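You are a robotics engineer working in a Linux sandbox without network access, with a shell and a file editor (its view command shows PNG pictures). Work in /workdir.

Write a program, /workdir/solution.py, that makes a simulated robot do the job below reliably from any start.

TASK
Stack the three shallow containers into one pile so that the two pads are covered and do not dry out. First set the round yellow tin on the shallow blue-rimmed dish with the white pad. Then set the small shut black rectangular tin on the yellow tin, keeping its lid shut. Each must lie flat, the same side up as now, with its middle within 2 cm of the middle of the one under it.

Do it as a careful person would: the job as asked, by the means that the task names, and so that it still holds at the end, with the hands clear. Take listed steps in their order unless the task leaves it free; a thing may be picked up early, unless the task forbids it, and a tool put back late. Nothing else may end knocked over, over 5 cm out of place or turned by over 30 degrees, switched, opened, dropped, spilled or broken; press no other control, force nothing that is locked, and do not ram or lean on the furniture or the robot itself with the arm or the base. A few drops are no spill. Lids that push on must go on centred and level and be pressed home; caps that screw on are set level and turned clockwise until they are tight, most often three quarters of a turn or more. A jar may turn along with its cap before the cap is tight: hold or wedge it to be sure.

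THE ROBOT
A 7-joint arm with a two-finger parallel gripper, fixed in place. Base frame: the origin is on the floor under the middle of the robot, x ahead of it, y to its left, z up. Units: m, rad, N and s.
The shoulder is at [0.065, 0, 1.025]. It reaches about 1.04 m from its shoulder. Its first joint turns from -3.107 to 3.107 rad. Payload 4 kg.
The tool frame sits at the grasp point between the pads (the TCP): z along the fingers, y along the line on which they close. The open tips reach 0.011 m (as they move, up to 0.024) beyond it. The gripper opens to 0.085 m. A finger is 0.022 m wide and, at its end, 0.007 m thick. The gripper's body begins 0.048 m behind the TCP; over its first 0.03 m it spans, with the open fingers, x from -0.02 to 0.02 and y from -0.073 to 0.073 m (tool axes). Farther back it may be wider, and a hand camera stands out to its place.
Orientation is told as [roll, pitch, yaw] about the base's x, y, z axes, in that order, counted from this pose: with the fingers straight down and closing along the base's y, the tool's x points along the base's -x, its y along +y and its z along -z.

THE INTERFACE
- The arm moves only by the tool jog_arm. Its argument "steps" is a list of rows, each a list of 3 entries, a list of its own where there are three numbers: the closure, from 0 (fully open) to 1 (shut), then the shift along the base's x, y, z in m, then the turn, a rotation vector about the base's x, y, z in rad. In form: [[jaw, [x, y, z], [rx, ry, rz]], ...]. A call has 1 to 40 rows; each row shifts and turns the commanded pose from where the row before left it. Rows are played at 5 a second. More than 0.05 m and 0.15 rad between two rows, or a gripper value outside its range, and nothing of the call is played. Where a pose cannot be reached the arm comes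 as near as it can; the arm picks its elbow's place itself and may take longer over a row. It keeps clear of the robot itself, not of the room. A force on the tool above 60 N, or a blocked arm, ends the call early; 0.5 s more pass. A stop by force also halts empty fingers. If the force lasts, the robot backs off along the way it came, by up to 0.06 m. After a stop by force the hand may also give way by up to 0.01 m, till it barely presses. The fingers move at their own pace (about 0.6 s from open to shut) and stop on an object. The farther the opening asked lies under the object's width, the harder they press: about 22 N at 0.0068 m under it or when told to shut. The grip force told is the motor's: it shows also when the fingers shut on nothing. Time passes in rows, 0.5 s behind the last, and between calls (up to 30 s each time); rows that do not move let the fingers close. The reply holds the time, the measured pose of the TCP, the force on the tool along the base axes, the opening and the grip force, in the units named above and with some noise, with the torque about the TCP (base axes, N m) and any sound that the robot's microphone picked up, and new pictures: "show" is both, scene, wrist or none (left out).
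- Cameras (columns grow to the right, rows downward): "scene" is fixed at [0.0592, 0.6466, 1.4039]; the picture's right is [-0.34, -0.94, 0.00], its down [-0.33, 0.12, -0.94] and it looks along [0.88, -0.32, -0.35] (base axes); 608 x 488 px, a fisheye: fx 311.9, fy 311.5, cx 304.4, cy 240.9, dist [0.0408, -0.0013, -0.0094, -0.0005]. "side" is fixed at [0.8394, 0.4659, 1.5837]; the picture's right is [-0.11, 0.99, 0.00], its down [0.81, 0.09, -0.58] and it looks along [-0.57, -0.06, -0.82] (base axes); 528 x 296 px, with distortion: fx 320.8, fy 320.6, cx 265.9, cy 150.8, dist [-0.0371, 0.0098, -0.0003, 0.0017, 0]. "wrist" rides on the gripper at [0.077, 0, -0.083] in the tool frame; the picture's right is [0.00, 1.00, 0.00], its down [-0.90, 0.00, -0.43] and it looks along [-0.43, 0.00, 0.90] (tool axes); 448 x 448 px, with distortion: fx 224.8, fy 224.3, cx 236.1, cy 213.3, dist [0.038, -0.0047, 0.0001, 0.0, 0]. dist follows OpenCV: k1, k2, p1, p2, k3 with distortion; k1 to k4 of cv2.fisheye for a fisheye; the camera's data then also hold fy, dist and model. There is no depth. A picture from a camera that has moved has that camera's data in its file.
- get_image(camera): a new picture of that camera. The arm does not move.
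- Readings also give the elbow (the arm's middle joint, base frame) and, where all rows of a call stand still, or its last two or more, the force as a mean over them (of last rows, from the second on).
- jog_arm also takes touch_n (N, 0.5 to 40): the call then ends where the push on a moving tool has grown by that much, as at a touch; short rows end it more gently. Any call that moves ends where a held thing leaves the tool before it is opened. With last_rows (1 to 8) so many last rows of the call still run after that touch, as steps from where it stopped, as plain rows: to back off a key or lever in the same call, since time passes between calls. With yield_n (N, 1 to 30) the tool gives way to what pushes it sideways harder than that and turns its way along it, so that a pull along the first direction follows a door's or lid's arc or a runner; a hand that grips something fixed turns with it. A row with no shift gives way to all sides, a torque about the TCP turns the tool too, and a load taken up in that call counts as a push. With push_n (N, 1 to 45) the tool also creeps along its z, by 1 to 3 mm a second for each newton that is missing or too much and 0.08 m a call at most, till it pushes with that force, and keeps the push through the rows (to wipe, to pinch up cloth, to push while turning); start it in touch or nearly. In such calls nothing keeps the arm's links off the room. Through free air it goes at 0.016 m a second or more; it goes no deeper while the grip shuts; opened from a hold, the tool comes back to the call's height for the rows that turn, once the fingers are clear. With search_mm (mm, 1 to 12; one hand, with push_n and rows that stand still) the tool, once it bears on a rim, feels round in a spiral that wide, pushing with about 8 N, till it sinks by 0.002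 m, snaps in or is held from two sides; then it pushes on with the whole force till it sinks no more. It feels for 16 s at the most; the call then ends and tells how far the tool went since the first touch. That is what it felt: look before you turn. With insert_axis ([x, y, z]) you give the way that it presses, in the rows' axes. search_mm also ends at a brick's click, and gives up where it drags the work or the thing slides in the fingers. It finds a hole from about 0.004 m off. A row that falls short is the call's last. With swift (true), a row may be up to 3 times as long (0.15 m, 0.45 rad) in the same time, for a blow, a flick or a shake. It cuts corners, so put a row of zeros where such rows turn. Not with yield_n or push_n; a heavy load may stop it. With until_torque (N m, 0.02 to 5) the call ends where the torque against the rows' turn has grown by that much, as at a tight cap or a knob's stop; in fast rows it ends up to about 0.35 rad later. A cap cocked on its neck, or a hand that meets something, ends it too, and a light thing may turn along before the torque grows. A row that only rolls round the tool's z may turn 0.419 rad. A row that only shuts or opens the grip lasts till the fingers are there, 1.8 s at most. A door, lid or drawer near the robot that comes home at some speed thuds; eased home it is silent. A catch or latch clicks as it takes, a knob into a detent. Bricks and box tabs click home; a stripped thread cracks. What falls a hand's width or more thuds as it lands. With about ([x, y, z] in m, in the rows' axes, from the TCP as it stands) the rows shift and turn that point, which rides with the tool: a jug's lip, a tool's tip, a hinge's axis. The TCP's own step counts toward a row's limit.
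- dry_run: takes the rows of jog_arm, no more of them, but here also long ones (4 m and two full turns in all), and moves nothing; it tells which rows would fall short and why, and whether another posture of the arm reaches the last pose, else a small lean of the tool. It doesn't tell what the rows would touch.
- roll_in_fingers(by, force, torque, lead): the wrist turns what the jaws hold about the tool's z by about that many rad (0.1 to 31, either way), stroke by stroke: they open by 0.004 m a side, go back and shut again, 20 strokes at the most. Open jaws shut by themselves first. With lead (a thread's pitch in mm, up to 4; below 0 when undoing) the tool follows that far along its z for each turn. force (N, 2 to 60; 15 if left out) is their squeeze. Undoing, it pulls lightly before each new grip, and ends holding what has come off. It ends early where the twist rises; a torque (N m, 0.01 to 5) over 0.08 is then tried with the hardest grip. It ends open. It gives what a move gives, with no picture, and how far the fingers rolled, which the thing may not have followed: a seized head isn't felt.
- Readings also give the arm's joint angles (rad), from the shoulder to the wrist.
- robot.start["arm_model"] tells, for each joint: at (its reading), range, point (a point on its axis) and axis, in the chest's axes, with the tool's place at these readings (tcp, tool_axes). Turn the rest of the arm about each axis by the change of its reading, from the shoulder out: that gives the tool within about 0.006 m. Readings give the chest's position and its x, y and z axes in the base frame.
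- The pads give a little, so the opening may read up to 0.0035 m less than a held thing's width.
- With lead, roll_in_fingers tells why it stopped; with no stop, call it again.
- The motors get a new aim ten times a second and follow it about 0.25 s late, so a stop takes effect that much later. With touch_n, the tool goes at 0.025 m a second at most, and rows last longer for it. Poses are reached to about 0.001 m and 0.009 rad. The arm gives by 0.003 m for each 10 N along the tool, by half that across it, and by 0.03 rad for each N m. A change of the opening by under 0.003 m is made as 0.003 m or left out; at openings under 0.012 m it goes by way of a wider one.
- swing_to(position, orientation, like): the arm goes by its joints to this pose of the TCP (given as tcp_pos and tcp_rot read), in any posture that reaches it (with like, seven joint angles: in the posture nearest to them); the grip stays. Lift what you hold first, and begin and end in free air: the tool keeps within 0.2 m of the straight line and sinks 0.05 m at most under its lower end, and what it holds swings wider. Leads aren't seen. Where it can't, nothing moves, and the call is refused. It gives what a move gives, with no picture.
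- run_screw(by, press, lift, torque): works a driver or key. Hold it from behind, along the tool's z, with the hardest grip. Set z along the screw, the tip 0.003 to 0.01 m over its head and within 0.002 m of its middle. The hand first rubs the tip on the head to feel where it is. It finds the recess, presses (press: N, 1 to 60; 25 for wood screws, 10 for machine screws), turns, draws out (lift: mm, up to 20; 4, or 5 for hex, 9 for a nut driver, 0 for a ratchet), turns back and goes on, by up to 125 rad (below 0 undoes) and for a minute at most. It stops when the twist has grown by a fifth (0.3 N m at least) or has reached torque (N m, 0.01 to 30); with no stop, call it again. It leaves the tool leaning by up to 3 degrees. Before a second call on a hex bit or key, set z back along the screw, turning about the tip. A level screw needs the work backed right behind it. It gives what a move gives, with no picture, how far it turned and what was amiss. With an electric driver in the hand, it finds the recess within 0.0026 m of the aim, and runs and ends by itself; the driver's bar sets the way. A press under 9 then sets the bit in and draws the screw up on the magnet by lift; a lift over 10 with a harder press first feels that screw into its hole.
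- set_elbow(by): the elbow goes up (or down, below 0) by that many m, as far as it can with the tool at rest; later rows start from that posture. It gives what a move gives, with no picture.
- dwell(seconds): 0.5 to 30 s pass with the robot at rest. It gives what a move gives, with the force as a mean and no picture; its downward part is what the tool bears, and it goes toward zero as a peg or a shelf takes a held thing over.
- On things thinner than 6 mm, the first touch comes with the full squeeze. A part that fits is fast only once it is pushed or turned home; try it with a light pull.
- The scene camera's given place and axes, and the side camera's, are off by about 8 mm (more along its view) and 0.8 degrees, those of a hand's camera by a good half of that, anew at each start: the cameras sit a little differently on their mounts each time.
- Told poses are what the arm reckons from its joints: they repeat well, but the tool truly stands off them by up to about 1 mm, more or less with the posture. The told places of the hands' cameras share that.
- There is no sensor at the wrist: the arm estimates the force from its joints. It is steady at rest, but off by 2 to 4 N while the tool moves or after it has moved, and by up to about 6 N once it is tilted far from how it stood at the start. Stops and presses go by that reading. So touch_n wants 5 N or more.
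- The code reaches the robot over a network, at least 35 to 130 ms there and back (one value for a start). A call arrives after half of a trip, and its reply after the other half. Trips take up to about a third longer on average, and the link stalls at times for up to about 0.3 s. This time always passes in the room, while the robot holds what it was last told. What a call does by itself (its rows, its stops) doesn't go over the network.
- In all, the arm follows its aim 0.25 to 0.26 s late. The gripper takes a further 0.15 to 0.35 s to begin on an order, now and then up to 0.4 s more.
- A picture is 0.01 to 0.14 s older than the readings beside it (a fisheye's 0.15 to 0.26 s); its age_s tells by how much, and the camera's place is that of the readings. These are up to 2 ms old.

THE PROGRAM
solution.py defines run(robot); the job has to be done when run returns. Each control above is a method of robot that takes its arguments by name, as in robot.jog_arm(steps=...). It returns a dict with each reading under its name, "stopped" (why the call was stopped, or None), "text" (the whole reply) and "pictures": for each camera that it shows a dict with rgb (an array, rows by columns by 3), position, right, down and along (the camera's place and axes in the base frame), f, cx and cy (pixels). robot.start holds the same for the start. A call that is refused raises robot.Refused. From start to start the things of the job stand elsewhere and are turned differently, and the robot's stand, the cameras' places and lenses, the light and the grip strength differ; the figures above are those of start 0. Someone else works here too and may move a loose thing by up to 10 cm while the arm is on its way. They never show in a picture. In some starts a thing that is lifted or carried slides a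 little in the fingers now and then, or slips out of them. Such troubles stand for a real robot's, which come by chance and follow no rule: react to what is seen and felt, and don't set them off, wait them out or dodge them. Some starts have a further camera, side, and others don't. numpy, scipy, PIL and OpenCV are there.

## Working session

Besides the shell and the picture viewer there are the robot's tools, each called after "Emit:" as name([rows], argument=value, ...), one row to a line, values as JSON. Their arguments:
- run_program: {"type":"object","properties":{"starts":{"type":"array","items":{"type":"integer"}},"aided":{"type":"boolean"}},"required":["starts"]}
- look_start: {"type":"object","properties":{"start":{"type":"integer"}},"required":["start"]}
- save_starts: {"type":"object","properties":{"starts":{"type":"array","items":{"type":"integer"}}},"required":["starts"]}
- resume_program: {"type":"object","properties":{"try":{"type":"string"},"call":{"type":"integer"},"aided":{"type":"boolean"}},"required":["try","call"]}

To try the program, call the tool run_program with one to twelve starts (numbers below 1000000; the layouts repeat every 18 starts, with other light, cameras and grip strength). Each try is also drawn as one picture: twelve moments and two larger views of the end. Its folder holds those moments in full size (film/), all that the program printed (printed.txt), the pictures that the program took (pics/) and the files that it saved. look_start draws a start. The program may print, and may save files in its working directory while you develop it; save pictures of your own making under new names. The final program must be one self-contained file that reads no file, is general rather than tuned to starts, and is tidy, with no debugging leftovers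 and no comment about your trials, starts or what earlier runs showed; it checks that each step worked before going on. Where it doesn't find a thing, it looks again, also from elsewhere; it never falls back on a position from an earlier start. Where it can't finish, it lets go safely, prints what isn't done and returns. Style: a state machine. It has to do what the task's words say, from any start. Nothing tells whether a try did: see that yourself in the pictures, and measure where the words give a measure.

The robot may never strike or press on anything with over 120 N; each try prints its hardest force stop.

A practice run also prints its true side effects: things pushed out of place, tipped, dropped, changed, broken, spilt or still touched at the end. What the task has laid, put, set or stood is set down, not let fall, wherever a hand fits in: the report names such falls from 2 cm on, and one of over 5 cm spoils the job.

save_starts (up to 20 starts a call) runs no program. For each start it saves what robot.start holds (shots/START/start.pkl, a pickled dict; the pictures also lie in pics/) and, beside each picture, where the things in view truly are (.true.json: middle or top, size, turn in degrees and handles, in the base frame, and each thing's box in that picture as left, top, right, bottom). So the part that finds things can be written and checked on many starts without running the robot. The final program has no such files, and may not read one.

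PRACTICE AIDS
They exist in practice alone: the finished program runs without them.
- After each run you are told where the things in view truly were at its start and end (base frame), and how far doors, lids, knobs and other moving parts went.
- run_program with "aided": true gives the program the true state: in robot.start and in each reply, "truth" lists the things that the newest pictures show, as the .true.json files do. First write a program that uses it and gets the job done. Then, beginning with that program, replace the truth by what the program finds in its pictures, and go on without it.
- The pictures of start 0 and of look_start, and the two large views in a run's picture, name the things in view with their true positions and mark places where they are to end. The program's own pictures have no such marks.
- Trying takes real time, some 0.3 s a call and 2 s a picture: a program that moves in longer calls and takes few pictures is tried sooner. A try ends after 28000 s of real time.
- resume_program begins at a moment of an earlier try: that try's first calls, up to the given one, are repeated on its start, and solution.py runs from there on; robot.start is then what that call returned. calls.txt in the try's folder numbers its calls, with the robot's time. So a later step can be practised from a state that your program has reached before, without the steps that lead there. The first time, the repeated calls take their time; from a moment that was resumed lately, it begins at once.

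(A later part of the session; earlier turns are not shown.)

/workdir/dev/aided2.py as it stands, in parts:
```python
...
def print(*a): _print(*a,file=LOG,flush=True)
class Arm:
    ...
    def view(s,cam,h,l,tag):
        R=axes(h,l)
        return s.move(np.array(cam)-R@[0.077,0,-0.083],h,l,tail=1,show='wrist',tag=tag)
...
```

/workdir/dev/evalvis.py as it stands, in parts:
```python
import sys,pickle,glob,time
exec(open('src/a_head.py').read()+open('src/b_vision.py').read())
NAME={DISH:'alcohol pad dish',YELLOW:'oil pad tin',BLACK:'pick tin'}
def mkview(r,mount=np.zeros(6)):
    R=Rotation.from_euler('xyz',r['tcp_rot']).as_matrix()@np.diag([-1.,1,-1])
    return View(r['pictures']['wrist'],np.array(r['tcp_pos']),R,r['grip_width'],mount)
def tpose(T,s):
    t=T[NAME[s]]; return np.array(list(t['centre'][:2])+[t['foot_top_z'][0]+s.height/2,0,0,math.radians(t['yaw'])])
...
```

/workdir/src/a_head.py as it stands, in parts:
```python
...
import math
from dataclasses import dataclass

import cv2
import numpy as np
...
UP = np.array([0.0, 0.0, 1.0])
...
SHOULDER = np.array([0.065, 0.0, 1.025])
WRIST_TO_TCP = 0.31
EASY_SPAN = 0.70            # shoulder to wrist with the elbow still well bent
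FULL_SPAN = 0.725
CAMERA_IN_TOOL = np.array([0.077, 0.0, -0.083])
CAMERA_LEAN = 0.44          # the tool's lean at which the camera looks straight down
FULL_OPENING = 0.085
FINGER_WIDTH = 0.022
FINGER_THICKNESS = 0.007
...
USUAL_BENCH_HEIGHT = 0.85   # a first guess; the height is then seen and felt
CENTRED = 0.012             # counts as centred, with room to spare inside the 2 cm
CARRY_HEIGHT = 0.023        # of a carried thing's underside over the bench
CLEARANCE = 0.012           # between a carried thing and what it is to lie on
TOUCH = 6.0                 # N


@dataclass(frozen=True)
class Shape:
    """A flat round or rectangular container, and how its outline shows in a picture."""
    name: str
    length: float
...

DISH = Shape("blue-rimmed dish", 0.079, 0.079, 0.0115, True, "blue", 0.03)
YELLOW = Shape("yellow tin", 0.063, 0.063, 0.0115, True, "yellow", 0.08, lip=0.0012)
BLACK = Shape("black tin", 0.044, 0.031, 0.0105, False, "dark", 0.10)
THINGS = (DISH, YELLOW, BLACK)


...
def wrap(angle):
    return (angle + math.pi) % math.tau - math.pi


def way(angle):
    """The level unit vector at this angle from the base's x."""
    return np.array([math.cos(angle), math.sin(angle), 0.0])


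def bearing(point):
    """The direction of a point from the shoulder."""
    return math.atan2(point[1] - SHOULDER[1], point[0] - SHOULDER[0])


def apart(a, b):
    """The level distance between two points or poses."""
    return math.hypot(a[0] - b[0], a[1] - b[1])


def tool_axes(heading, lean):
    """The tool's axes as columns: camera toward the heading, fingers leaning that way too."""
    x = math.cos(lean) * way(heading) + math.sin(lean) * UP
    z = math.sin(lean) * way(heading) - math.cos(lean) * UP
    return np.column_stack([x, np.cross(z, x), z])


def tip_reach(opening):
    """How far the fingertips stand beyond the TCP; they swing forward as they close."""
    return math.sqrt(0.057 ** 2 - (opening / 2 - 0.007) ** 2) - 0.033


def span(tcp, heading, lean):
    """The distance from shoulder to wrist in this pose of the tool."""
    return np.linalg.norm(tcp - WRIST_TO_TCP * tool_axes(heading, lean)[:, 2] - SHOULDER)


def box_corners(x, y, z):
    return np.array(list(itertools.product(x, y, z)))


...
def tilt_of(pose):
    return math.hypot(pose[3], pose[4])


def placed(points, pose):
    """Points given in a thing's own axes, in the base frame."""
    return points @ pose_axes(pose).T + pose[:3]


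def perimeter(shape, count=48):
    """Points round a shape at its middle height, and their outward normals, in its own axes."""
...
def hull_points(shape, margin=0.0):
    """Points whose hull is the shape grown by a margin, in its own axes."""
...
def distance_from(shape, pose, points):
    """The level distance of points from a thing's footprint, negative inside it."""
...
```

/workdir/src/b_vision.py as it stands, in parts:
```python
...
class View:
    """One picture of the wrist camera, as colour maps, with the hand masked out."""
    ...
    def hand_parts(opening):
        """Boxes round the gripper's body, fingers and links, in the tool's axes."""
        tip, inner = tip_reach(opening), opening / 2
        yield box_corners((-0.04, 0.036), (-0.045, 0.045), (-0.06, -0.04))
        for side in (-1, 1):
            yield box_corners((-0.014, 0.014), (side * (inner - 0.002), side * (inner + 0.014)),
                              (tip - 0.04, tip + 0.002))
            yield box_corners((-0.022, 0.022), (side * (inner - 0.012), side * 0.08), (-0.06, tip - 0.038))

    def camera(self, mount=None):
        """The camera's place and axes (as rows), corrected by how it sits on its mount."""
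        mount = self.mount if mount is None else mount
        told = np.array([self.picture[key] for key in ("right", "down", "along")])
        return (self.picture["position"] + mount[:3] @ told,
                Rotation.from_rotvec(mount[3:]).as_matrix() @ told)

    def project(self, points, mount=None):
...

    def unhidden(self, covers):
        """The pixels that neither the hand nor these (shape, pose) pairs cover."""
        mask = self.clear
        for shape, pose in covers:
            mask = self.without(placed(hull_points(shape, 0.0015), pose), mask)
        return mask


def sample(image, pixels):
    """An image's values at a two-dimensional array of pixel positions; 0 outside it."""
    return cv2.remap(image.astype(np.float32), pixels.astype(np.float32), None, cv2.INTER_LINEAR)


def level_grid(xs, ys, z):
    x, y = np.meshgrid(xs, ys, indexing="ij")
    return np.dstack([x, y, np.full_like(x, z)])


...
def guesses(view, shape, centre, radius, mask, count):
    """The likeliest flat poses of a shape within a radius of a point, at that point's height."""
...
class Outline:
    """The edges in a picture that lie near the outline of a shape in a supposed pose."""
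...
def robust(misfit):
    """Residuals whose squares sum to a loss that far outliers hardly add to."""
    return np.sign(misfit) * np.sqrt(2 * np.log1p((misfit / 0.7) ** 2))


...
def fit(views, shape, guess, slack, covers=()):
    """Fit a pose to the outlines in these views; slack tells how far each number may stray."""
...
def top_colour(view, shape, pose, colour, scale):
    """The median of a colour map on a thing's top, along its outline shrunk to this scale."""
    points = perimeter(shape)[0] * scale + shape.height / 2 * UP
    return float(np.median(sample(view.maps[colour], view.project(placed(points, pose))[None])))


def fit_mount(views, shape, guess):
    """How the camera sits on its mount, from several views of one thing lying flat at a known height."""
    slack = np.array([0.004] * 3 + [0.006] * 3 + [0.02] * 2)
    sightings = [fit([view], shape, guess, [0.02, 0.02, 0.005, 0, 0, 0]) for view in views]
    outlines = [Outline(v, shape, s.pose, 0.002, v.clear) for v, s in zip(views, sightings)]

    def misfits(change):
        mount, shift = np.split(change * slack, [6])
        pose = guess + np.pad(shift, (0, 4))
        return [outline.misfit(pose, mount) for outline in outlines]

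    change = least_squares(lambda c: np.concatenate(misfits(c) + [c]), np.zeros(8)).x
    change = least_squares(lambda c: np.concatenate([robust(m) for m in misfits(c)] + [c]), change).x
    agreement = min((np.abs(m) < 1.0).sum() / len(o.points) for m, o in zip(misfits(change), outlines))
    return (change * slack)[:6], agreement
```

View /workdir/pics/m.png

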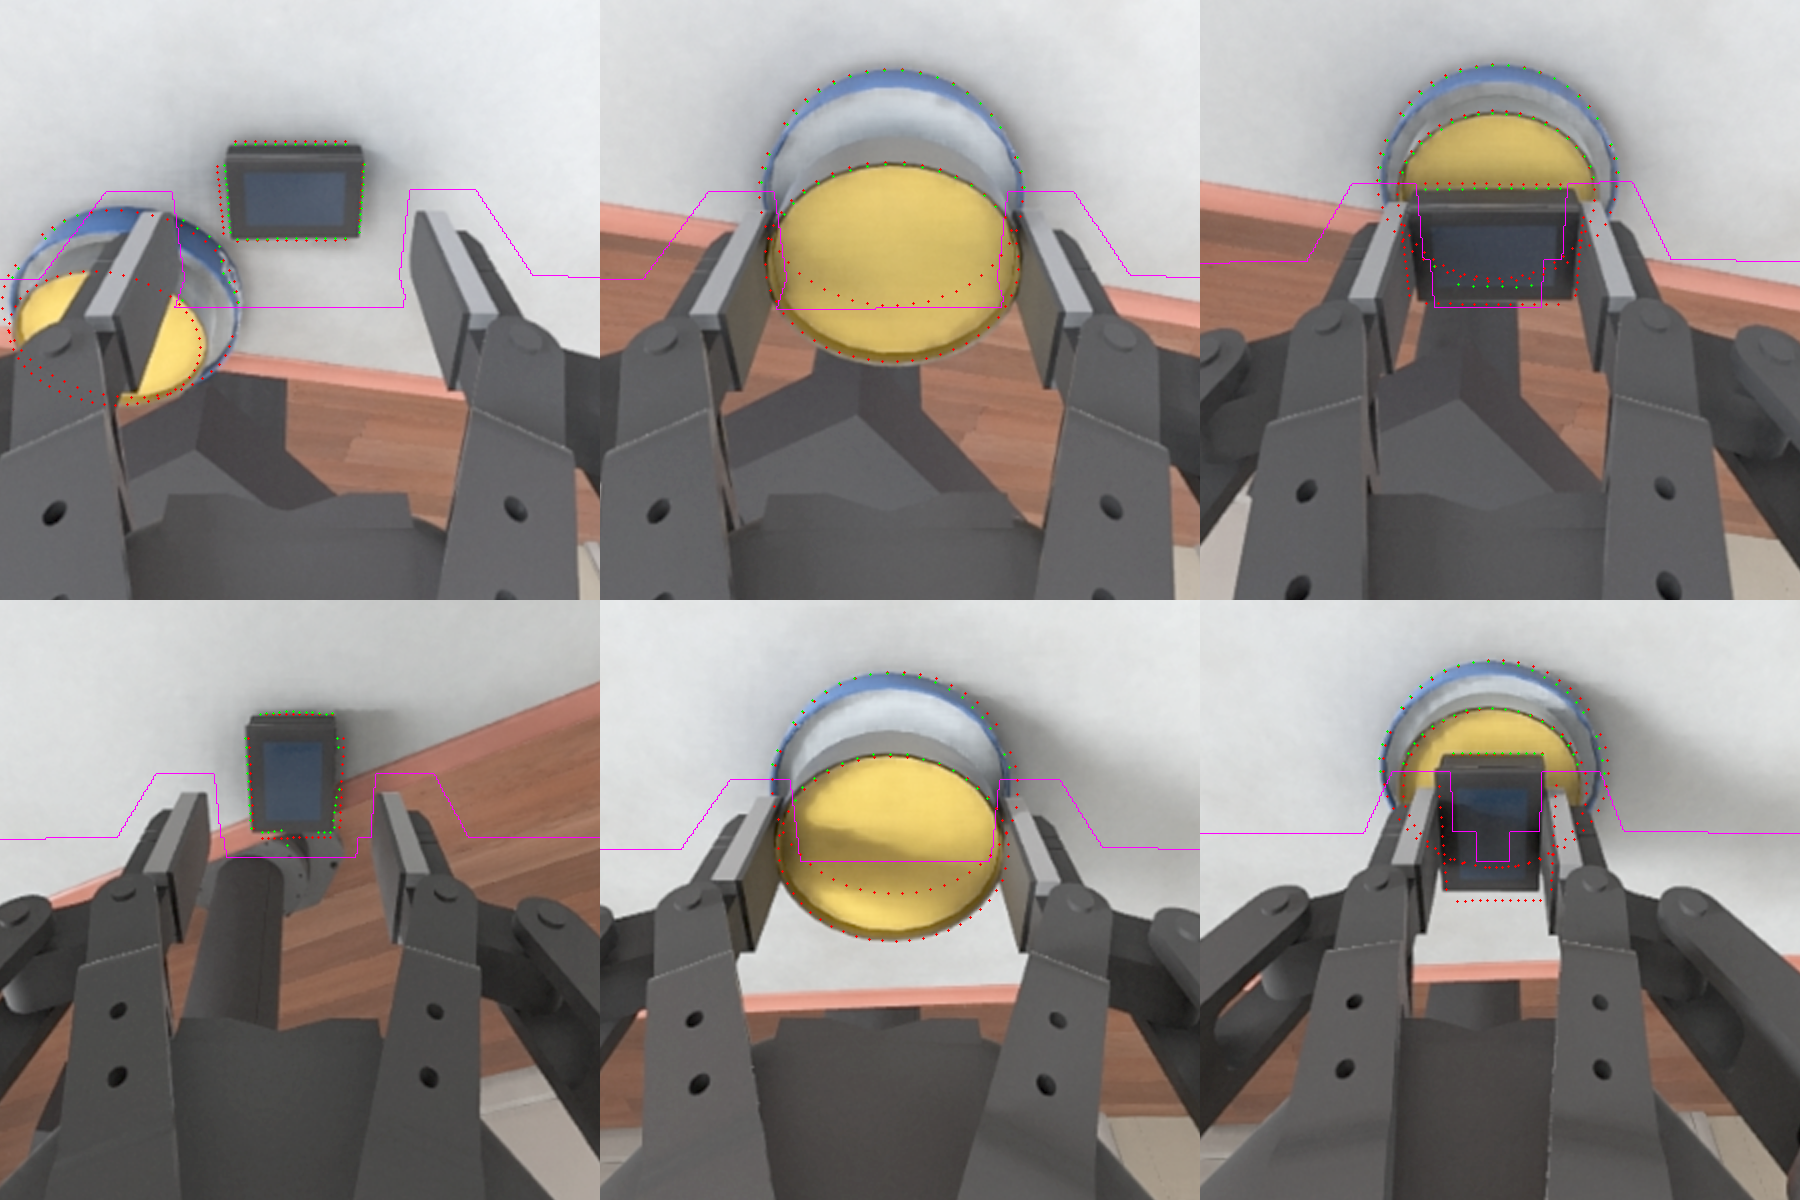

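```bash
cd /workdir; python3 - <<'EOF'
s=open('src/b_vision.py').read()
a=s.index('        yield box_corners((-0.04, 0.036)'); b=s.index('    def camera(self')
s=s[:a]+'''        yield box_corners((-0.02, 0.02), (-0.04, 0.04), (-0.07, -0.055))
        for side in (-1, 1):
            yield box_corners((-0.012, 0.012), (side * (inner - 0.001), side * (inner + 0.014)), (tip - 0.038, tip))
            yield box_corners((-0.008, 0.02), (side * (inner - 0.001), side * 0.08), (-0.06, tip - 0.033))

'''+s[b:]
open('src/b_vision.py','w').write(s)
EOF
cat > dev/dims.py <<'EOF'
exec(open('dev/evalvis.py').read().split("if __name__")[0])
np.set_printoptions(precision=2,suppress=True,linewidth=200)
res=[]
for d in sorted(glob.glob('runs/004_start*')):
    log=pickle.load(open(d+'/log.pkl','rb'))
    cal=[(r,T) for tag,r,T in log if tag=='cal']
    p=tpose(cal[0][1],YELLOW)
    m,ag=fit_mount([mkview(r) for r,T in cal],YELLOW,p)
    obs=[]
    for tag,r,T in log:
        if tag not in('cal','hover') and not tag.startswith('look'): continue
        v=mkview(r,m); P={s:tpose(T,s) for s in THINGS}
        for s in THINGS:
            if T[NAME[s]]['tilt']>1 or P[s][2]>0.86 or apart(P[s],v.camera()[0])>0.16: continue
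            if any(apart(P[s],P[o])<0.07 for o in THINGS if o is not s): continue
            f=fit([v],s,P[s],[.02,.02,.01,0,0,.3*(not s.is_round)])
            if f.visible<0.9 or f.support<0.7 or apart(f.pose,P[s])>0.012: continue
            obs.append((s,P[s],Outline(v,s,f.pose,0.002,v.clear),f.pose[5]))
    def resid(c):
        out=[c[:6]/[.01,.01,.01,.01,.01,.01],c[6:]/0.003]
        for s,P,o,yaw in obs:
            pts=o.points.copy(); nrm=perimeter(s)[1]; low=o.points[:,2]<0
            if s is YELLOW: pts+=nrm*c[6]
            if s is DISH: pts+=nrm*np.where(low,c[8],c[7])[:,None]
            if s is BLACK:
                pts+=nrm*np.where(low[:,None],[c[11],c[12],0],[c[9],c[10],0])
            px=o.view.project(placed(pts,np.r_[P[:5],yaw]),c[:6])
            out.append(robust(((px-o.edges)*o.normals).sum(1)[o.found]/1.5))
        return np.concatenate(out)
    c=least_squares(resid,np.r_[m,np.zeros(7)],x_scale=1e-3).x
    print(d[5:],len(obs),c[:3]*1e3,np.degrees(c[3:6]),c[6:]*1e3); res.append(c)
print('Y, Dtop, Dlow, Btop(l,w), Blow(l,w)',np.median(res,0)*1e3)
EOF
python3 dev/dims.py
```

```text
004_start1 10 [ 4.43 -3.26  3.88] [0.23 0.23 0.18] [ 0.44  1.08 -0.16 -0.76 -0.35  0.09 -0.46]
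004_start10 8 [ 1.64 -2.19  0.07] [0.09 0.03 0.09] [ 0.23  0.07  1.53 -1.56 -1.24  0.49  0.55]
004_start11 9 [-5.54 -2.03  3.77] [ 0.51  0.02 -0.51] [ 0.4   0.37 -0.22 -1.69 -0.35  0.73  0.  ]
004_start12 9 [ 1.61 -0.4   3.47] [-0.28 -0.04  0.08] [ 0.17  0.63  0.14 -0.8   0.17 -0.06  0.69]
004_start13 11 [ 1.06 -2.8   2.63] [ 1.25 -0.31 -0.38] [ 0.36  0.88  0.13 -0.33 -0.8  -0.18 -0.15]
004_start14 7 [1.08 0.86 9.74] [ 0.06 -0.4  -0.02] [ 0.24  1.09  0.12 -0.74  0.08  0.   -1.16]
004_start3 8 [ 4.92  3.95 -7.27] [-0.48  0.2   0.27] [ 0.22  0.32  0.41 -1.63 -0.25  0.05  0.  ]
004_start4 11 [0.04 3.9  5.14] [0.59 0.81 0.23] [ 0.31  0.53 -0.35 -0.6  -1.09 -0.59  0.44]
004_start6 13 [ 2.65  1.07 10.89] [-0.1  -0.42 -0.17] [ 0.21  0.21 -0.37 -0.85 -1.24 -1.6  -0.3 ]
004_start7 8 [ 3.56 -3.04 -6.76] [ 0.2  -0.25 -0.03] [ 0.28  0.99  0.01 -1.1  -0.42 -0.02  0.37]
004_start8 18 [ 0.24 -5.91  4.5 ] [ 0.3  -0.29 -0.44] [ 0.49  0.79 -0.01 -0.66 -1.15 -0.17 -0.26]
004_start9 8 [-2.96 -3.37 11.34] [0.08 0.07 0.27] [ 0.6   1.07 -0.13 -0.82 -2.02 -1.14 -0.19]
Y, Dtop, Dlow, Btop(l,w), Blow(l,w) [ 1.34 -2.11  3.83  2.52 -0.19  0.53  0.3   0.71 -0.   -0.81 -0.61 -0.04 -0.08]
```

```bash
cd /workdir; python3 - <<'EOF'
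s=open('src/a_head.py').read()
s=s.replace('0.079, 0.079, 0.0115','0.080, 0.080, 0.0115').replace('lip=0.0012','lip=0.0009').replace('0.044, 0.031, 0.0105','0.0435, 0.030, 0.0095')
s=s.replace('from dataclasses import dataclass\n','from dataclasses import dataclass\nfrom enum import Enum, auto\n')
s=s.replace('''CARRY_HEIGHT = 0.023        # of a carried thing's underside over the bench
CLEARANCE = 0.012           # between a carried thing and what it is to lie on
TOUCH = 6.0                 # N
''','''CLEARANCE = 0.012           # between a carried thing and what it is to lie on
TRAVEL_HEIGHT = 0.095       # of the empty hand's TCP over the bench
GATE = 0.085                # how far short of its goal a carried thing waits for a look
SQUEEZE = 0.010             # how far under a thing's width the jaws are told to close
TOUCH = 6.0                 # N
MAX_GRASPS = 30
MAX_STEPS = 300
''')
s=s.replace('FULL_SPAN = 0.725\n','FULL_SPAN = 0.725\nMAX_LEAN = 0.75\n')
s=s.replace('''def box_corners(''','''def least_lean(tcp_at, heading, least=0.0):
    """The least lean with which the TCP at tcp_at(lean) is in easy reach, or None."""
    for lean in np.arange(least, MAX_LEAN, 0.02):
        if span(tcp_at(lean), heading, lean) < EASY_SPAN:
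            return lean
    return None


def box_corners(''')
s=s.replace('''THINGS = (DISH, YELLOW, BLACK)
''','''THINGS = (DISH, YELLOW, BLACK)      # the pile, from the bottom up


class Trouble(Exception):
    """A step did not work; the job can go on after another look."""


class Unfinished(Exception):
    """The job cannot be finished."""
''')
open('src/a_head.py','w').write(s)
EOF
cat > src/c_arm.py <<'EOF'
# ---------------------------------------------------------------- the arm

class Arm:
    """Moves the tool through waypoints (TCP, heading, lean) and keeps the latest readings."""

    def __init__(self, robot):
        self.robot = robot
        self.opening = FULL_OPENING
        self.read(robot.start)

    def read(self, reply):
        self.reply = reply
        self.tcp = np.array(reply["tcp_pos"], float)
        self.axes = Rotation.from_euler("xyz", reply["tcp_rot"]).as_matrix() @ np.diag([-1.0, 1.0, -1.0])
        self.width = reply["grip_width"]
        # The heading is counted on with the last joint, so that turns never cross its stop.
        by_joint = bearing(self.tcp) + reply["joint angles"][6]
        self.heading = by_joint + wrap(math.atan2(self.axes[0, 1], -self.axes[1, 1]) - by_joint)
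        self.lean = math.asin(self.axes[2, 0])

    @property
    def holding(self):
        return self.width > self.opening + 0.003 and self.reply["grasp_force"] > 4

    def row(self, shift=(0, 0, 0), turn=(0, 0, 0)):
        return [1 - self.opening / FULL_OPENING, [float(v) for v in shift], [float(v) for v in turn]]

    def play(self, rows, **options):
        """Play rows, in as many calls as they take; False if the robot stopped them."""
        for first in range(0, len(rows), 40):
            self.read(self.robot.jog_arm(steps=rows[first:first + 40], **options))
            if self.reply["stopped"]:
                return False
        return True

    def rows_through(self, waypoints, pace):
        here, axes = np.array([*self.tcp, self.heading, self.lean]), self.axes
        rows = []
        for tcp, heading, lean in waypoints:
            change = np.array([*tcp, heading, lean]) - here
            count = max(1, math.ceil(max(np.linalg.norm(change[:3]) / pace, np.linalg.norm(change[3:]) / 0.11)))
            for _ in range(count):
                here = here + change / count
                turned = tool_axes(*here[3:])
                rows.append(self.row(change[:3] / count, Rotation.from_matrix(turned @ axes.T).as_rotvec()))
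                axes = turned
        return rows

    def follow(self, waypoints, pace=0.04, **options):
        """Go through the waypoints and come to rest at the last."""
        finished = self.play(self.rows_through(waypoints, pace) + [self.row()], **options)
        if not finished or np.linalg.norm(self.tcp - waypoints[-1][0]) > 0.008:
            raise Trouble(self.reply["stopped"] or "the arm fell short of its aim")

    def feel_to(self, tcp, pace=0.002):
        """Creep toward a point; True if something was touched on the way."""
        return not self.play(self.rows_through([(tcp, self.heading, self.lean)], pace), touch_n=TOUCH)

    def rise(self, height):
        self.play(self.rows_through([(self.tcp + height * UP, self.heading, self.lean)], 0.02))

    def set_jaws(self, opening):
        self.opening = min(opening, FULL_OPENING)
        self.play([self.row()] * 3)

    def view(self, mount):
        """The wrist picture of the last move, or a new one."""
        pictures = self.reply.get("pictures") or self.robot.get_image(camera="wrist")["pictures"]
        return View(pictures["wrist"], self.tcp, self.axes, self.width, mount)


EOF
cat > src/d_plan.py <<'EOF'
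# ---------------------------------------------------------------- planning

class Bench:
    """The bench's height, and a map of where its top has been seen to be bare."""

    CELL = 0.005
    XS = np.arange(-0.5, 1.1, CELL)
    YS = np.arange(-0.8, 1.1, CELL)

    def __init__(self):
        self.height = USUAL_BENCH_HEIGHT
        self.bare = np.full((len(self.XS), len(self.YS)), np.nan, np.float32)

    def grid(self):
        return level_grid(self.XS, self.YS, self.height)

    def note(self, view, things):
        """Take in a picture; the things of the job, as (shape, pose), do not count as clutter."""
        pixels = view.project(self.grid())
        rgb = sample(view.rgb, pixels)
        bare = (rgb.min(axis=2) > 0.75 * rgb.max(axis=2)) & (rgb.min(axis=2) > 0.4)
        bare |= sample(view.unhidden(things, 0.005), pixels) < 0.5
        seen = sample(view.clear, pixels) > 0.99
        self.bare[seen] = np.where(np.isnan(self.bare), bare, 0.6 * self.bare + 0.4 * bare)[seen]

    def room(self):
        """For each cell, how far it is from clutter and from the bench's edge (negative within those)."""
        bare = ndimage.median_filter(np.nan_to_num(self.bare) > 0.45, 3)
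        return (ndimage.distance_transform_edt(bare) - ndimage.distance_transform_edt(~bare)) * self.CELL

    def read(self, cells, points):
        """A map's values at these points."""
        index = (np.asarray(points)[..., :2] - [self.XS[0], self.YS[0]]) / self.CELL
        return ndimage.map_coordinates(cells, np.moveaxis(index, -1, 0), order=1, mode="nearest")

    def clear_spot(self, near, margin, keep_off, reach):
        """The nearest point with this much bare bench round it, away from each (point, distance)."""
        grid = self.grid()
        lack = np.maximum(margin - self.room(), 0)
        lack += np.maximum(np.linalg.norm(grid[..., :2] - SHOULDER[:2], axis=2) - reach, 0)
        for point, distance in keep_off:
            lack += np.maximum(distance - np.linalg.norm(grid[..., :2] - point[:2], axis=2), 0)
        cost = np.linalg.norm(grid[..., :2] - near[:2], axis=2) + 20 * lack
        return grid[np.unravel_index(np.argmin(cost), cost.shape)]


@dataclass
class Grasp:
    tcp: np.ndarray
    heading: float
    lean: float
    width: float            # of the thing between the pads
    opening: float          # on the way down


def tcp_for(point, heading, lean, opening):
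    """Where the TCP is with the fingertips round this point and their lowest corners level with it."""
    tips = point + FINGER_WIDTH / 2 * math.sin(lean) * UP
    return tips - tip_reach(opening) * tool_axes(heading, lean)[:, 2]


def plan_grasp(shape, pose, goal, others, bench):
    """The best grasp, as low on the thing as it goes, whose fingers clear the others; or None."""
    foot = np.array([pose[0], pose[1], max(pose[2] - shape.height / 2, bench.height) + 0.0007])
    ahead = bearing(pose)
    if shape.is_round:
        grips = [(ahead + turn, shape.width, 0.0) for turn in np.linspace(-1.6, 1.6, 17)]
    else:
        grips = [(ahead + wrap(pose[5] + k * math.pi / 2 - ahead), (shape.width, shape.length)[k % 2], shift)
                 for k in range(4) for shift in (0.0, -0.006, 0.006)]
    lean_at_goal = least_lean(lambda lean: tcp_for(goal + 0.02 * UP, bearing(goal), lean, 0.04), bearing(goal))
    if lean_at_goal is None:
        raise Unfinished(f"the place for the {shape.name} is out of reach")
    in_the_way = [(s, p) for s, p in others if p[2] + s.height / 2 > foot[2] + 0.003]
    room = bench.room()
    best, least = None, math.inf
    for (heading, width, shift), gap in itertools.product(grips, (0.008, 0.004)):
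        middle = foot + shift * way(heading)
        lean = least_lean(lambda lean: tcp_for(middle, heading, lean, width), heading, lean_at_goal)
        if lean is None or abs(heading - ahead) > 1.9:
            continue
        across = width / 2 + np.linspace(0.002, gap + FINGER_THICKNESS + 0.002, 4)
        along = np.linspace(-0.5, 0.5, 5) * FINGER_WIDTH
        fingers = np.array([middle + a * way(heading) + b * way(heading + math.pi / 2)
                            for a in along for b in np.concatenate([across, -across])])
        free = min([distance_from(s, p, fingers).min() for s, p in in_the_way], default=1.0)
        if free < 0.001:
            continue
        cost = (2 * lean + 0.1 * abs(heading - ahead) + 60 * abs(shift) + 100 * (0.008 - gap)
                + 40 * max(0.008 - free, 0) + np.mean(bench.read(room, fingers) < 0))
        if cost < least:
            best = Grasp(tcp_for(middle, heading, lean, width), heading, lean, width, width + 2 * gap)
            least = cost
    return best


def step_inward(point, bench):
    """A short level shift that takes a thing away from the bench's edge or from clutter."""
    shifts = np.array([size * way(a) for size in (0.0, 0.015, 0.03) for a in np.arange(16) * math.tau / 16])
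    gain = np.minimum(bench.read(bench.room(), point + shifts), 0.04) - 0.4 * np.linalg.norm(shifts, axis=1)
    return shifts[np.argmax(gain)]


def plan_path(start, goal, short, others, bench, reach):
    """Points of a smooth level path that keeps over bare bench and ends `short` before the goal."""
    along = np.linspace(0, 1, 41)[:, None]
    blend = [(1 - along) ** 3, 3 * along * (1 - along) ** 2, 3 * along ** 2 * (1 - along), along ** 3]
    goal = np.array([goal[0], goal[1], start[2]])
    paths = []
    for arrival in bearing(goal) + np.linspace(-2.1, 2.1, 15):
        end = goal - short * way(arrival)
        for departure, share in itertools.product(np.arange(16) * math.tau / 16, (0.2, 0.5)):
            arm = share * apart(start, end)
            corners = (start, start + arm * way(departure), end - arm * way(arrival), end)
            curve = sum(weight * corner for weight, corner in zip(blend, corners))
            paths.append(np.vstack([curve, (end + goal) / 2]))
    paths = np.array(paths)
    room = bench.read(bench.room(), paths)
    for shape, pose in others:
        room = np.minimum(room, distance_from(shape, pose, paths))
    too_far = np.maximum(np.linalg.norm(paths[..., :2] - SHOULDER[:2], axis=2) - reach, 0)
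    toll = 1 + 12 * (np.maximum(0.055 - room, 0) / 0.055) ** 2 + 3000 * too_far
    lengths = np.linalg.norm(np.diff(paths, axis=1), axis=2)
    path = paths[np.argmin((lengths * toll[:, 1:]).sum(axis=1)), :-1]
    travelled = np.concatenate([[0], np.cumsum(np.linalg.norm(np.diff(path, axis=0), axis=1))])
    stops = np.linspace(0, travelled[-1], math.ceil(travelled[-1] / 0.022) + 2)[1:]
    return np.column_stack([np.interp(stops, travelled, path[:, k]) for k in range(3)])


EOF
cat > src/e_job.py <<'EOF'
# ---------------------------------------------------------------- the job

class State(Enum):
    SURVEY = auto()         # find the three things
    FEEL_BENCH = auto()     # touch a bare spot to learn the bench's height
    CALIBRATE = auto()      # learn how the camera sits on the hand
    ASSESS = auto()         # see how the things lie and choose the next move
    APPROACH = auto()       # bring the open fingers over the thing to be moved
    GRASP = auto()
    LIFT = auto()
    CARRY = auto()          # bring it over the thing that it is to lie on
    PARK = auto()           # or else to a bare spot of the bench
    SET_DOWN = auto()
    RECOVER = auto()        # get clear after a step has failed
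    VERIFY = auto()         # measure the finished pile
    DONE = auto()


class Job:
    def __init__(self, robot):
        self.robot = robot
        self.arm = Arm(robot)
        self.bench = Bench()
        self.mount = np.zeros(6)
        self.bench_felt = self.calibrated = False
        self.poses = {}             # where each thing was last seen
        self.doubtful = set(THINGS)  # things to look at again before their poses are relied on
        self.load = None            # the thing being moved
        self.base = None            # the thing it is to lie on; None for the bench
        self.grasp = None
        self.in_hand = None         # while it is held: its middle in the tool's axes
        self.grasps = 0

    def run(self):
        state = State.SURVEY
        try:
            for _ in range(MAX_STEPS):
                try:
                    state = getattr(self, "do_" + state.name.lower())()
                except (Trouble, self.robot.Refused) as trouble:
                    print(f"{state.name}: {trouble}")
                    state = State.RECOVER
                if state is State.DONE:
                    return
            raise Unfinished("too many steps have failed")
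        except Unfinished as reason:
            self.give_up(reason)

    # ---- what is known

    def others(self, shape):
        return [(s, p) for s, p in self.poses.items() if s is not shape]

    def top_of(self, shape):
        """The height of a thing's top, or of the bench for None."""
        return self.poses[shape][2] + shape.height / 2 if shape else self.bench.height

    def resting_height(self, shape, pose):
        """The height of a thing's middle if it lies flat on whatever is under that point."""
        tops = [self.top_of(s) for s in THINGS[:THINGS.index(shape)]
                if s in self.poses and distance_from(s, self.poses[s], pose) < 0]
        return max(tops, default=self.bench.height) + shape.height / 2

    def lies_on(self, shape, base):
        pose = self.poses[shape]
        gap = pose[2] - shape.height / 2 - self.top_of(base)
        return apart(pose, self.poses[base]) < CENTRED and abs(gap) < 0.005

    # ---- looking

    def travel(self, tcp, heading, lean):
        """Take the empty hand to a pose, high over the things between, and picture what it sees."""
        arm = self.arm
        safe = self.bench.height + TRAVEL_HEIGHT
        waypoints = [(np.append(tcp[:2], max(tcp[2], safe)), heading, lean)]
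        if arm.tcp[2] < safe - 0.005:
            waypoints.insert(0, (np.append(arm.tcp[:2], safe), arm.heading, arm.lean))
        if tcp[2] < safe:
            waypoints.append((tcp, heading, lean))
        arm.follow(waypoints, show="wrist")
        return arm.view(self.mount)

    def look_at(self, point, turn=0.0, height=0.2, back=0.08, lean=CAMERA_LEAN):
        """A picture from above a point and a little short of it, as slanted views have less glare."""
        heading = bearing(point) + turn
        eye = point[:3] + height * UP - back * way(heading)

        def tcp_at(lean):
            return eye - tool_axes(heading, lean) @ CAMERA_IN_TOOL

        lean = least_lean(tcp_at, heading, lean) or MAX_LEAN
        self.arm.opening = FULL_OPENING
        return self.travel(tcp_at(lean), heading, lean)

    def overviews(self):
        """Yield (view, middle of the view) from place after place over the bench."""
        rounds = (((75, 45, 15, -15, 100), 0.62, 0.39, 0.17), ((90, 60, 30, 0), 0.70, 0.30, 0.08),
                  ((10, 35, 60, 85), 0.52, 0.27, 0.10))
        for bearings, distance, height, back in rounds:
            for angle in np.radians(bearings):
                point = np.append(SHOULDER[:2], self.bench.height) + distance * way(angle)
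                try:
                    view = self.look_at(point, 0.0, height, back)
                except Trouble:
                    continue
                yield view, point

    def covers(self, shape):
        """The things that may hide part of this one."""
        return [(s, p) for s, p in self.others(shape) if THINGS.index(s) > THINGS.index(shape)]

    def sightings(self, view, shape, centre, radius, z_slack, covers=()):
        """What looks like this shape within a radius of a point, the best first."""
        slack = [0.02, 0.02, z_slack, 0, 0, 0 if shape.is_round else 0.3]
        found = [fit([view], shape, guess, slack, covers)
                 for guess in guesses(view, shape, centre, radius, view.unhidden(covers), 3)]
        return sorted((s for s in found if s.visible > 0.2), key=lambda s: -s.score)

    def glimpses(self, view, shape, point):
        """Possible places of a thing in a picture taken from far off."""
        centre = np.append(point[:2], self.bench.height + shape.height / 2)
        return [s for s in self.sightings(view, shape, centre, 0.42, 0.006) if s.score > 0.5 and s.visible > 0.5]

    def spot(self, view, shape, radius=0.13):
        """Look for a thing in a close picture, round its last place; note its pose if it is there."""
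        covers = self.covers(shape)
        for sighting in self.sightings(view, shape, self.poses[shape], radius, 0.015, covers):
            pose = sighting.pose
            if sighting.support < 0.7 or (shape is BLACK and not shows_lid(view, sighting)):
                continue
            resting = self.resting_height(shape, pose)
            if self.calibrated and abs(pose[2] - resting) < 0.006 / sighting.visible:
                eye = view.camera()[0]
                level = np.append(eye + (pose[:3] - eye) * (resting - eye[2]) / (pose[2] - eye[2]), pose[3:])
                pose = fit([view], shape, level, [0.02, 0.02, 0, 0, 0, 0 if shape.is_round else 0.3], covers).pose
            self.poses[shape] = pose
            self.doubtful.discard(shape)
            return True
        return False

    def inspect(self, shape):
        """Look closely at a thing and its neighbours, from other sides if need be; the view, or None."""
        for turn in (0.0, 0.9, -0.9):
            aim = self.poses[shape]
            view = self.look_at(aim, turn)
            seen = [s for s in THINGS[::-1] if s in self.poses and apart(self.poses[s], aim) < 0.1
                    and self.spot(view, s, 0.13 if s is shape else 0.03)]
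            self.bench.note(view, self.poses.items())
            if shape in seen and apart(self.poses[shape], aim) < 0.04:
                return view
        return None

    def locate(self, shape):
        """Find a thing where it was last seen, or else anywhere on the bench."""
        view = shape in self.poses and self.inspect(shape)
        if view:
            return view
        self.poses.pop(shape, None)
        for overview, point in self.overviews():
            for glimpse in self.glimpses(overview, shape, point):
                self.poses[shape] = glimpse.pose
                view = self.inspect(shape)
                if view:
                    return view
                del self.poses[shape]
            self.bench.note(overview, self.poses.items())
        raise Unfinished(f"the {shape.name} was not found")

    # ---- holding

    def held_point(self):
        return self.arm.tcp + self.arm.axes @ self.in_hand

    def reach(self):
        """How far from the shoulder the held thing can be taken at the hand's present lean."""
        wrist = self.arm.tcp - WRIST_TO_TCP * self.arm.axes[:, 2]
        level = math.sqrt(FULL_SPAN ** 2 - (wrist[2] - SHOULDER[2]) ** 2)
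        return level + apart(wrist, self.held_point()) - 0.01

    def take_along(self, points, heading, pace=0.025):
        """Move the held thing's middle through these points, turning it level to a heading; then look."""
        arm, lean = self.arm, self.grasp.lean
        waypoints = []
        for point, facing in zip(points, np.linspace(arm.heading, heading, len(points) + 1)[1:]):
            tcp = point - tool_axes(facing, lean) @ self.in_hand
            for _ in range(20):
                if span(tcp, facing, lean) < FULL_SPAN:
                    break
                facing += 0.2 * (bearing(point) - facing)
                tcp = point - tool_axes(facing, lean) @ self.in_hand
            waypoints.append((tcp, facing, lean))
        arm.follow(waypoints, pace, show="wrist")
        if not arm.holding:
            raise Trouble(f"the {self.load.name} has slipped out")
        view = arm.view(self.mount)
        self.see_in_hand(view)
        return view

    def see_in_hand(self, view):
        """Correct where the held thing sits between the fingers, as it may have slid."""
        shape = self.load
        yaw = self.arm.heading + (math.pi / 2 if self.grasp.width > shape.width else 0)
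        pose = np.array([*self.held_point(), 0, 0, yaw])
        sighting = fit([view], shape, pose, [0.004, 0.004, 0.004, 0, 0, 0])
        if sighting.support > 0.8 and sighting.visible > 0.35:
            pose = sighting.pose
            self.in_hand = (pose[:3] - self.arm.tcp) @ self.arm.axes
        self.poses[shape] = pose

    def carry_height(self):
        """Of the held thing's middle: just clear of everything that is to lie under it."""
        under = THINGS[:THINGS.index(self.load)]
        return self.bench.height + sum(s.height for s in under) + CLEARANCE + self.load.height / 2

    def let_go(self):
        self.poses[self.load] = np.append(self.held_point(), self.poses[self.load][3:])
        self.in_hand = None
        self.doubtful |= {self.load, self.base} - {None}
        self.arm.set_jaws(self.grasp.opening)
        self.arm.rise(0.04)

    # ---- the states

    def do_survey(self):
        scores = dict.fromkeys(THINGS, 0.0)
        for count, (view, point) in enumerate(self.overviews(), 1):
            for shape in THINGS:
                for glimpse in self.glimpses(view, shape, point):
                    if glimpse.score > scores[shape]:
                        scores[shape], self.poses[shape] = glimpse.score, glimpse.pose
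            self.bench.note(view, self.poses.items())
            if min(scores.values()) > (0.8 if count < 3 else 0.5):
                break
        for shape in (BLACK, DISH, YELLOW):
            self.locate(shape)
        self.bench.height = self.poses[YELLOW][2] - YELLOW.height / 2
        return State.FEEL_BENCH

    def do_feel_bench(self):
        arm = self.arm
        spot = self.bench.clear_spot(self.poses[YELLOW], 0.04, [(p, 0.1) for p in self.poses.values()], 0.66)
        heading = bearing(spot)
        arm.opening = 0.0
        self.travel(tcp_for(spot + 0.025 * UP, heading, 0.0, 0.0), heading, 0.0)
        if not arm.feel_to(tcp_for(spot - 0.025 * UP, heading, 0.0, 0.0)):
            raise Trouble("the bench was not felt")
        felt = arm.tcp[2] - tip_reach(0.0)
        # A true touch comes again at the same height.
        arm.rise(0.005)
        if not arm.feel_to(arm.tcp - 0.012 * UP) or abs(arm.tcp[2] - tip_reach(0.0) - felt) > 0.0015:
            raise Trouble("the bench was not felt twice at one height")
        self.bench.height = (felt + arm.tcp[2] - tip_reach(0.0)) / 2
        self.bench_felt = True
        arm.rise(0.03)
        return State.CALIBRATE

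    def do_calibrate(self):
        self.locate(YELLOW)
        pose = self.poses[YELLOW].copy()
        pose[2] = self.bench.height + YELLOW.height / 2
        views = [self.look_at(pose, 1.0), self.look_at(pose, 0.0, 0.18, -0.07, 0.1), self.look_at(pose, -1.0)]
        mount, agreement = fit_mount(views, YELLOW, pose)
        if agreement < 0.6 or np.abs(mount[:3]).max() > 0.025:
            raise Trouble("the views of the yellow tin do not agree")
        self.mount, self.calibrated = mount, True
        for shape, pose in self.poses.items():
            pose[2] = self.bench.height + shape.height / 2
        return State.ASSESS

    def do_assess(self):
        for shape in THINGS[::-1]:
            if shape in self.doubtful:
                self.locate(shape)
        if not self.lies_on(YELLOW, DISH):
            in_the_way = any(distance_from(s, self.poses[s], self.poses[BLACK]) < 0.01 for s in (DISH, YELLOW))
            self.load, self.base = (BLACK, None) if in_the_way else (YELLOW, DISH)
        elif not self.lies_on(BLACK, YELLOW):
            self.load, self.base = BLACK, YELLOW
        else:
            return State.VERIFY
        if self.grasps >= MAX_GRASPS:
            raise Unfinished(f"the {self.load.name} could not be held and set down")
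        return State.APPROACH

    def do_approach(self):
        shape = self.load
        self.locate(shape)
        for _ in range(3):
            pose = self.poses[shape]
            grasp = self.plan_grasp()
            self.arm.opening = grasp.opening
            hover = max(grasp.tcp[2], self.bench.height + 0.022) + 0.032
            view = self.travel(np.append(grasp.tcp[:2], hover), grasp.heading, grasp.lean)
            if not self.spot(view, shape):
                self.doubtful.add(shape)
                raise Trouble(f"the {shape.name} is no longer seen under the hand")
            if apart(self.poses[shape], pose) < 0.006:
                self.grasp = self.plan_grasp()
                return State.GRASP
        raise Trouble(f"the {shape.name} does not keep its place")

    def plan_grasp(self):
        shape = self.load
        goal = self.poses[self.base or shape][:3]
        grasp = plan_grasp(shape, self.poses[shape], goal, self.others(shape), self.bench)
        if grasp is None:
            raise Unfinished(f"there is no room for the fingers round the {shape.name}")
        return grasp

    def do_grasp(self):
        arm, grasp, shape = self.arm, self.grasp, self.load
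        self.grasps += 1
        self.doubtful.add(shape)
        arm.opening = grasp.opening
        arm.follow([(np.append(grasp.tcp[:2], arm.tcp[2]), grasp.heading, grasp.lean)])
        arm.feel_to(grasp.tcp, 0.004)
        if arm.tcp[2] > grasp.tcp[2] + 0.003 or abs(arm.width - grasp.opening) > 0.003:
            raise Trouble(f"a finger has met something beside the {shape.name}")
        arm.set_jaws(grasp.width - SQUEEZE)
        if not arm.holding or abs(arm.width - grasp.width) > 0.006:
            raise Trouble(f"the jaws did not close on the {shape.name}")
        self.in_hand = (self.poses[shape][:3] - arm.tcp) @ arm.axes * [1, 0, 1]
        return State.LIFT

    def do_lift(self):
        start = self.held_point()
        crowded = any(distance_from(s, p, start) < 0.05 for s, p in self.others(self.load))
        shift = np.zeros(3) if crowded else step_inward(start, self.bench)
        end = np.append((start + shift)[:2], max(self.carry_height(), start[2] + 0.006))
        points = [start + 0.003 * UP, start + 0.7 * shift + 0.006 * UP, end]
        self.take_along(points, self.arm.heading, 0.012)
        return State.CARRY if self.base else State.PARK

    def do_carry(self):
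        base = self.base
        for _ in range(8):
            goal = np.append(self.poses[base][:2], self.carry_height())
            here = np.append(self.held_point()[:2], goal[2])
            if apart(here, goal) > GATE + 0.025:
                others = [(s, p) for s, p in self.others(self.load) if apart(p, goal) > 0.03]
                path = plan_path(here, goal, GATE, others, self.bench, self.reach())
                arrival = math.atan2(goal[1] - path[-1, 1], goal[0] - path[-1, 0])
                view = self.take_along(path, bearing(goal) + np.clip(wrap(arrival - bearing(goal)), -0.9, 0.9))
            elif apart(goal, SHOULDER) > self.reach():
                break
            else:
                view = self.take_along([goal], self.arm.heading)
            if not self.spot(view, base) and not self.look_round(base):
                break
            if apart(self.held_point(), self.poses[base]) < 0.003:
                return State.SET_DOWN
        print(f"CARRY: the {base.name} has to be looked for with a free hand")
        self.doubtful.add(base)
        return State.PARK

    def look_round(self, shape):
        """Turn the hand on the spot, with what it holds, till a thing is seen."""
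        here = self.held_point()
        return any(self.spot(self.take_along([here], bearing(here) + turn), shape) for turn in (0.0, 1.9, -1.9))

    def do_park(self):
        here = np.append(self.held_point()[:2], self.carry_height())
        others = self.others(self.load)
        keep_off = [(p, 0.19 if s in self.doubtful else 0.11) for s, p in others]
        spot = self.bench.clear_spot(here, 0.055, keep_off, self.reach() - 0.02)
        self.take_along(plan_path(here, spot, 0.0, others, self.bench, self.reach()), bearing(spot))
        self.base = None
        return State.SET_DOWN

    def do_set_down(self):
        arm, shape = self.arm, self.load
        drop = self.held_point()[2] - shape.height / 2 - self.top_of(self.base)
        lowest = arm.tcp - (drop + 0.006) * UP
        for _ in range(3):
            touched = arm.feel_to(lowest)
            if not arm.holding:
                raise Trouble(f"the {shape.name} has slipped out")
            if not touched or arm.tcp[2] < lowest[2] + 0.010:
                break
        if not touched:
            raise Trouble(f"nothing was felt under the {shape.name}")
        self.let_go()
        return State.ASSESS

    def do_recover(self):
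        arm = self.arm
        if self.in_hand is not None:
            if arm.holding:
                self.doubtful |= {self.base} - {None}
                arm.rise(max(self.carry_height() - self.held_point()[2], 0.0))
                return State.PARK
            pose = np.append(self.held_point(), self.poses[self.load][3:])
            pose[2] = self.resting_height(self.load, pose)
            self.poses[self.load], self.in_hand = pose, None
            self.doubtful |= {s for s, p in self.poses.items() if apart(p, pose) < 0.1}
        elif self.grasp and arm.opening < self.grasp.width:
            arm.set_jaws(self.grasp.opening)
        if arm.tcp[2] < self.bench.height + 0.06:
            arm.rise(0.03)
        if len(self.poses) < len(THINGS) and not self.bench_felt:
            return State.SURVEY
        if not self.bench_felt:
            return State.FEEL_BENCH
        return State.ASSESS if self.calibrated else State.CALIBRATE

    def do_verify(self):
        views = [self.look_at(self.poses[YELLOW], turn) for turn in (0.9, -0.9)]
        measured = {}
        for shape in THINGS[::-1]:
            slack = [0.02, 0.02, 0.01, 0.1, 0.1, 0 if shape.is_round else 0.3]
            sighting = fit(views, shape, self.poses[shape], slack, self.covers(shape))
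            if sighting.support < 0.55 or tilt_of(sighting.pose) > 0.12:
                self.doubtful.update(THINGS)
                raise Trouble(f"the {shape.name} is not seen lying flat in the pile")
            measured[shape] = sighting.pose
        for base, shape in zip(THINGS, THINGS[1:]):
            offset = apart(measured[shape], measured[base])
            if offset > CENTRED + 0.004:
                self.doubtful.update(THINGS)
                raise Trouble(f"the {shape.name} is {offset * 1000:.0f} mm off the middle")
            print(f"The {shape.name} lies on the {base.name}, {offset * 1000:.0f} mm off its middle.")
        return State.DONE

    def give_up(self, reason):
        """Set down what is held, lift the hand clear and tell what is left undone."""
        arm = self.arm
        try:
            if self.in_hand is not None:
                if arm.holding:
                    arm.feel_to(arm.tcp - (self.held_point()[2] - self.bench.height) * UP)
                self.let_go()
            arm.rise(max(self.bench.height + TRAVEL_HEIGHT - arm.tcp[2], 0.0))
        except self.robot.Refused as refusal:
            print(f"The hand could not be lifted clear: {refusal}")
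        print(f"Stopped: {reason}.")
        for base, shape in zip(THINGS, THINGS[1:]):
            if not (shape in self.poses and base in self.poses and self.lies_on(shape, base)):
                print(f"Not done: the {shape.name} does not lie on the {base.name}.")


def run(robot):
    Job(robot).run()
EOF
python3 - <<'EOF'
s=open('/workdir/src/b_vision.py').read()
s=s.replace('def unhidden(self, covers):','def unhidden(self, covers, margin=0.0015):').replace('hull_points(shape, 0.0015)','hull_points(shape, margin)')
s=s.replace('''def fit_mount(''','''def shows_lid(view, sighting):
    """Whether a dark box has the black tin's lid on top: a bluish window in a plain frame."""
    window, frame = (top_colour(view, BLACK, sighting.pose, "blue", scale) for scale in (0.4, 0.88))
    return sighting.visible > 0.6 and window - frame > 0.02


def fit_mount(''')
open('/workdir/src/b_vision.py','w').write(s)
EOF
cat > dev/trace.py <<'EOF'


# ======== development tracing (not part of the final file)
import pickle as _pk, time as _tm
_TR=open('trace.txt','w'); _LOG=[]; _TRUTH={}
_NAME={DISH:'alcohol pad dish',YELLOW:'oil pad tin',BLACK:'pick tin'}
def _t(*a): print(*a,file=_TR,flush=True)
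def _f(p): return '[%s]'%' '.join(['%.4f'%v for v in p[:3]]+['%.0f'%math.degrees(v) for v in p[3:]])
def _wrap_state(name):
    f=getattr(Job,name)
    def g(self):
        _t(f"== {self.arm.reply['time_s']:.1f} {name} load={self.load and self.load.name} base={self.base and self.base.name}")
        try: return f(self)
        except Exception as e:
            _t('!!',type(e).__name__,e); raise
        finally:
            if name=='do_calibrate': _t('mount',np.round(self.mount*1000,1),'bench',self.bench.height)
            if name=='do_approach' and self.grasp: _t('grasp',self.grasp)
    setattr(Job,name,g)
for _n in [n for n in dir(Job) if n.startswith('do_')]: _wrap_state(_n)
_read=Arm.read
def _rd(self,r):
    _read(self,r)
    for t in r.get('truth') or []: _TRUTH[t['name']]=t
    _t(f"   {r['time_s']:6.1f} tcp {_f(self.tcp)} h {math.degrees(self.heading):.0f} l {math.degrees(self.lean):.0f} w {self.width} gf {r['grasp_force']} F {r['wrist_force']} q {np.round(r['joint angles'],1).tolist()}",(r['stopped'] or '')[:50],[k[:30] for k in r if k.startswith('out of')] or '')
Arm.read=_rd
_view=Arm.view
def _vw(self,mount):
    v=_view(self,mount); _LOG.append(dict(picture=v.picture,tcp=self.tcp,axes=self.axes,width=self.width,mount=mount,truth=dict(_TRUTH),time=self.reply['time_s']))
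    _t('   view',len(_LOG)-1); return v
Arm.view=_vw
_spot=Job.spot
def _sp(self,view,shape,*a,**k):
    ok=_spot(self,view,shape,*a,**k); t=_TRUTH.get(_NAME[shape])
    _t('   spot',shape.name,ok,_f(self.poses[shape]),('truth %s tilt %s yaw %s'%(t['centre'],t['tilt'],t['yaw'])) if t else ''); return ok
Job.spot=_sp
_sig=Job.sightings
def _sg(self,view,shape,*a,**k):
    r=_sig(self,view,shape,*a,**k); _t('     cand',shape.name,' '.join('%s v%.2f s%.2f'%(_f(s.pose),s.visible,s.support) for s in r if s.support>0.4)); return r
Job.sightings=_sg
_sih=Job.see_in_hand
def _si(self,view):
    _sih(self,view); t=_TRUTH.get(_NAME[self.load]); _t('   in hand',np.round(self.in_hand*1000,1),_f(self.poses[self.load]),t and (t['centre'],t['tilt']))
Job.see_in_hand=_si
_JOB=[None]
def run(robot):
    job=Job(robot); _JOB[0]=job
    try: (globals().get('_main') or Job.run)(job)
    finally: _pk.dump(dict(views=_LOG,bare=job.bench.bare,poses={s.name:p for s,p in job.poses.items()}),open('log.pkl','wb'))
EOF
cat > dev/build.sh <<'EOF'
#!/bin/bash
cd /workdir; cat src/a_head.py src/b_vision.py src/c_arm.py src/d_plan.py src/e_job.py > dev/clean.py
cat dev/clean.py "$@" > solution.py; python3 -c "import ast;ast.parse(open('solution.py').read())"
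EOF
chmod +x dev/build.sh; dev/build.sh dev/trace.py; python3 -m pyflakes dev/clean.py 2>&1 | head
```

```text
python3.13: No module named pyflakes
```

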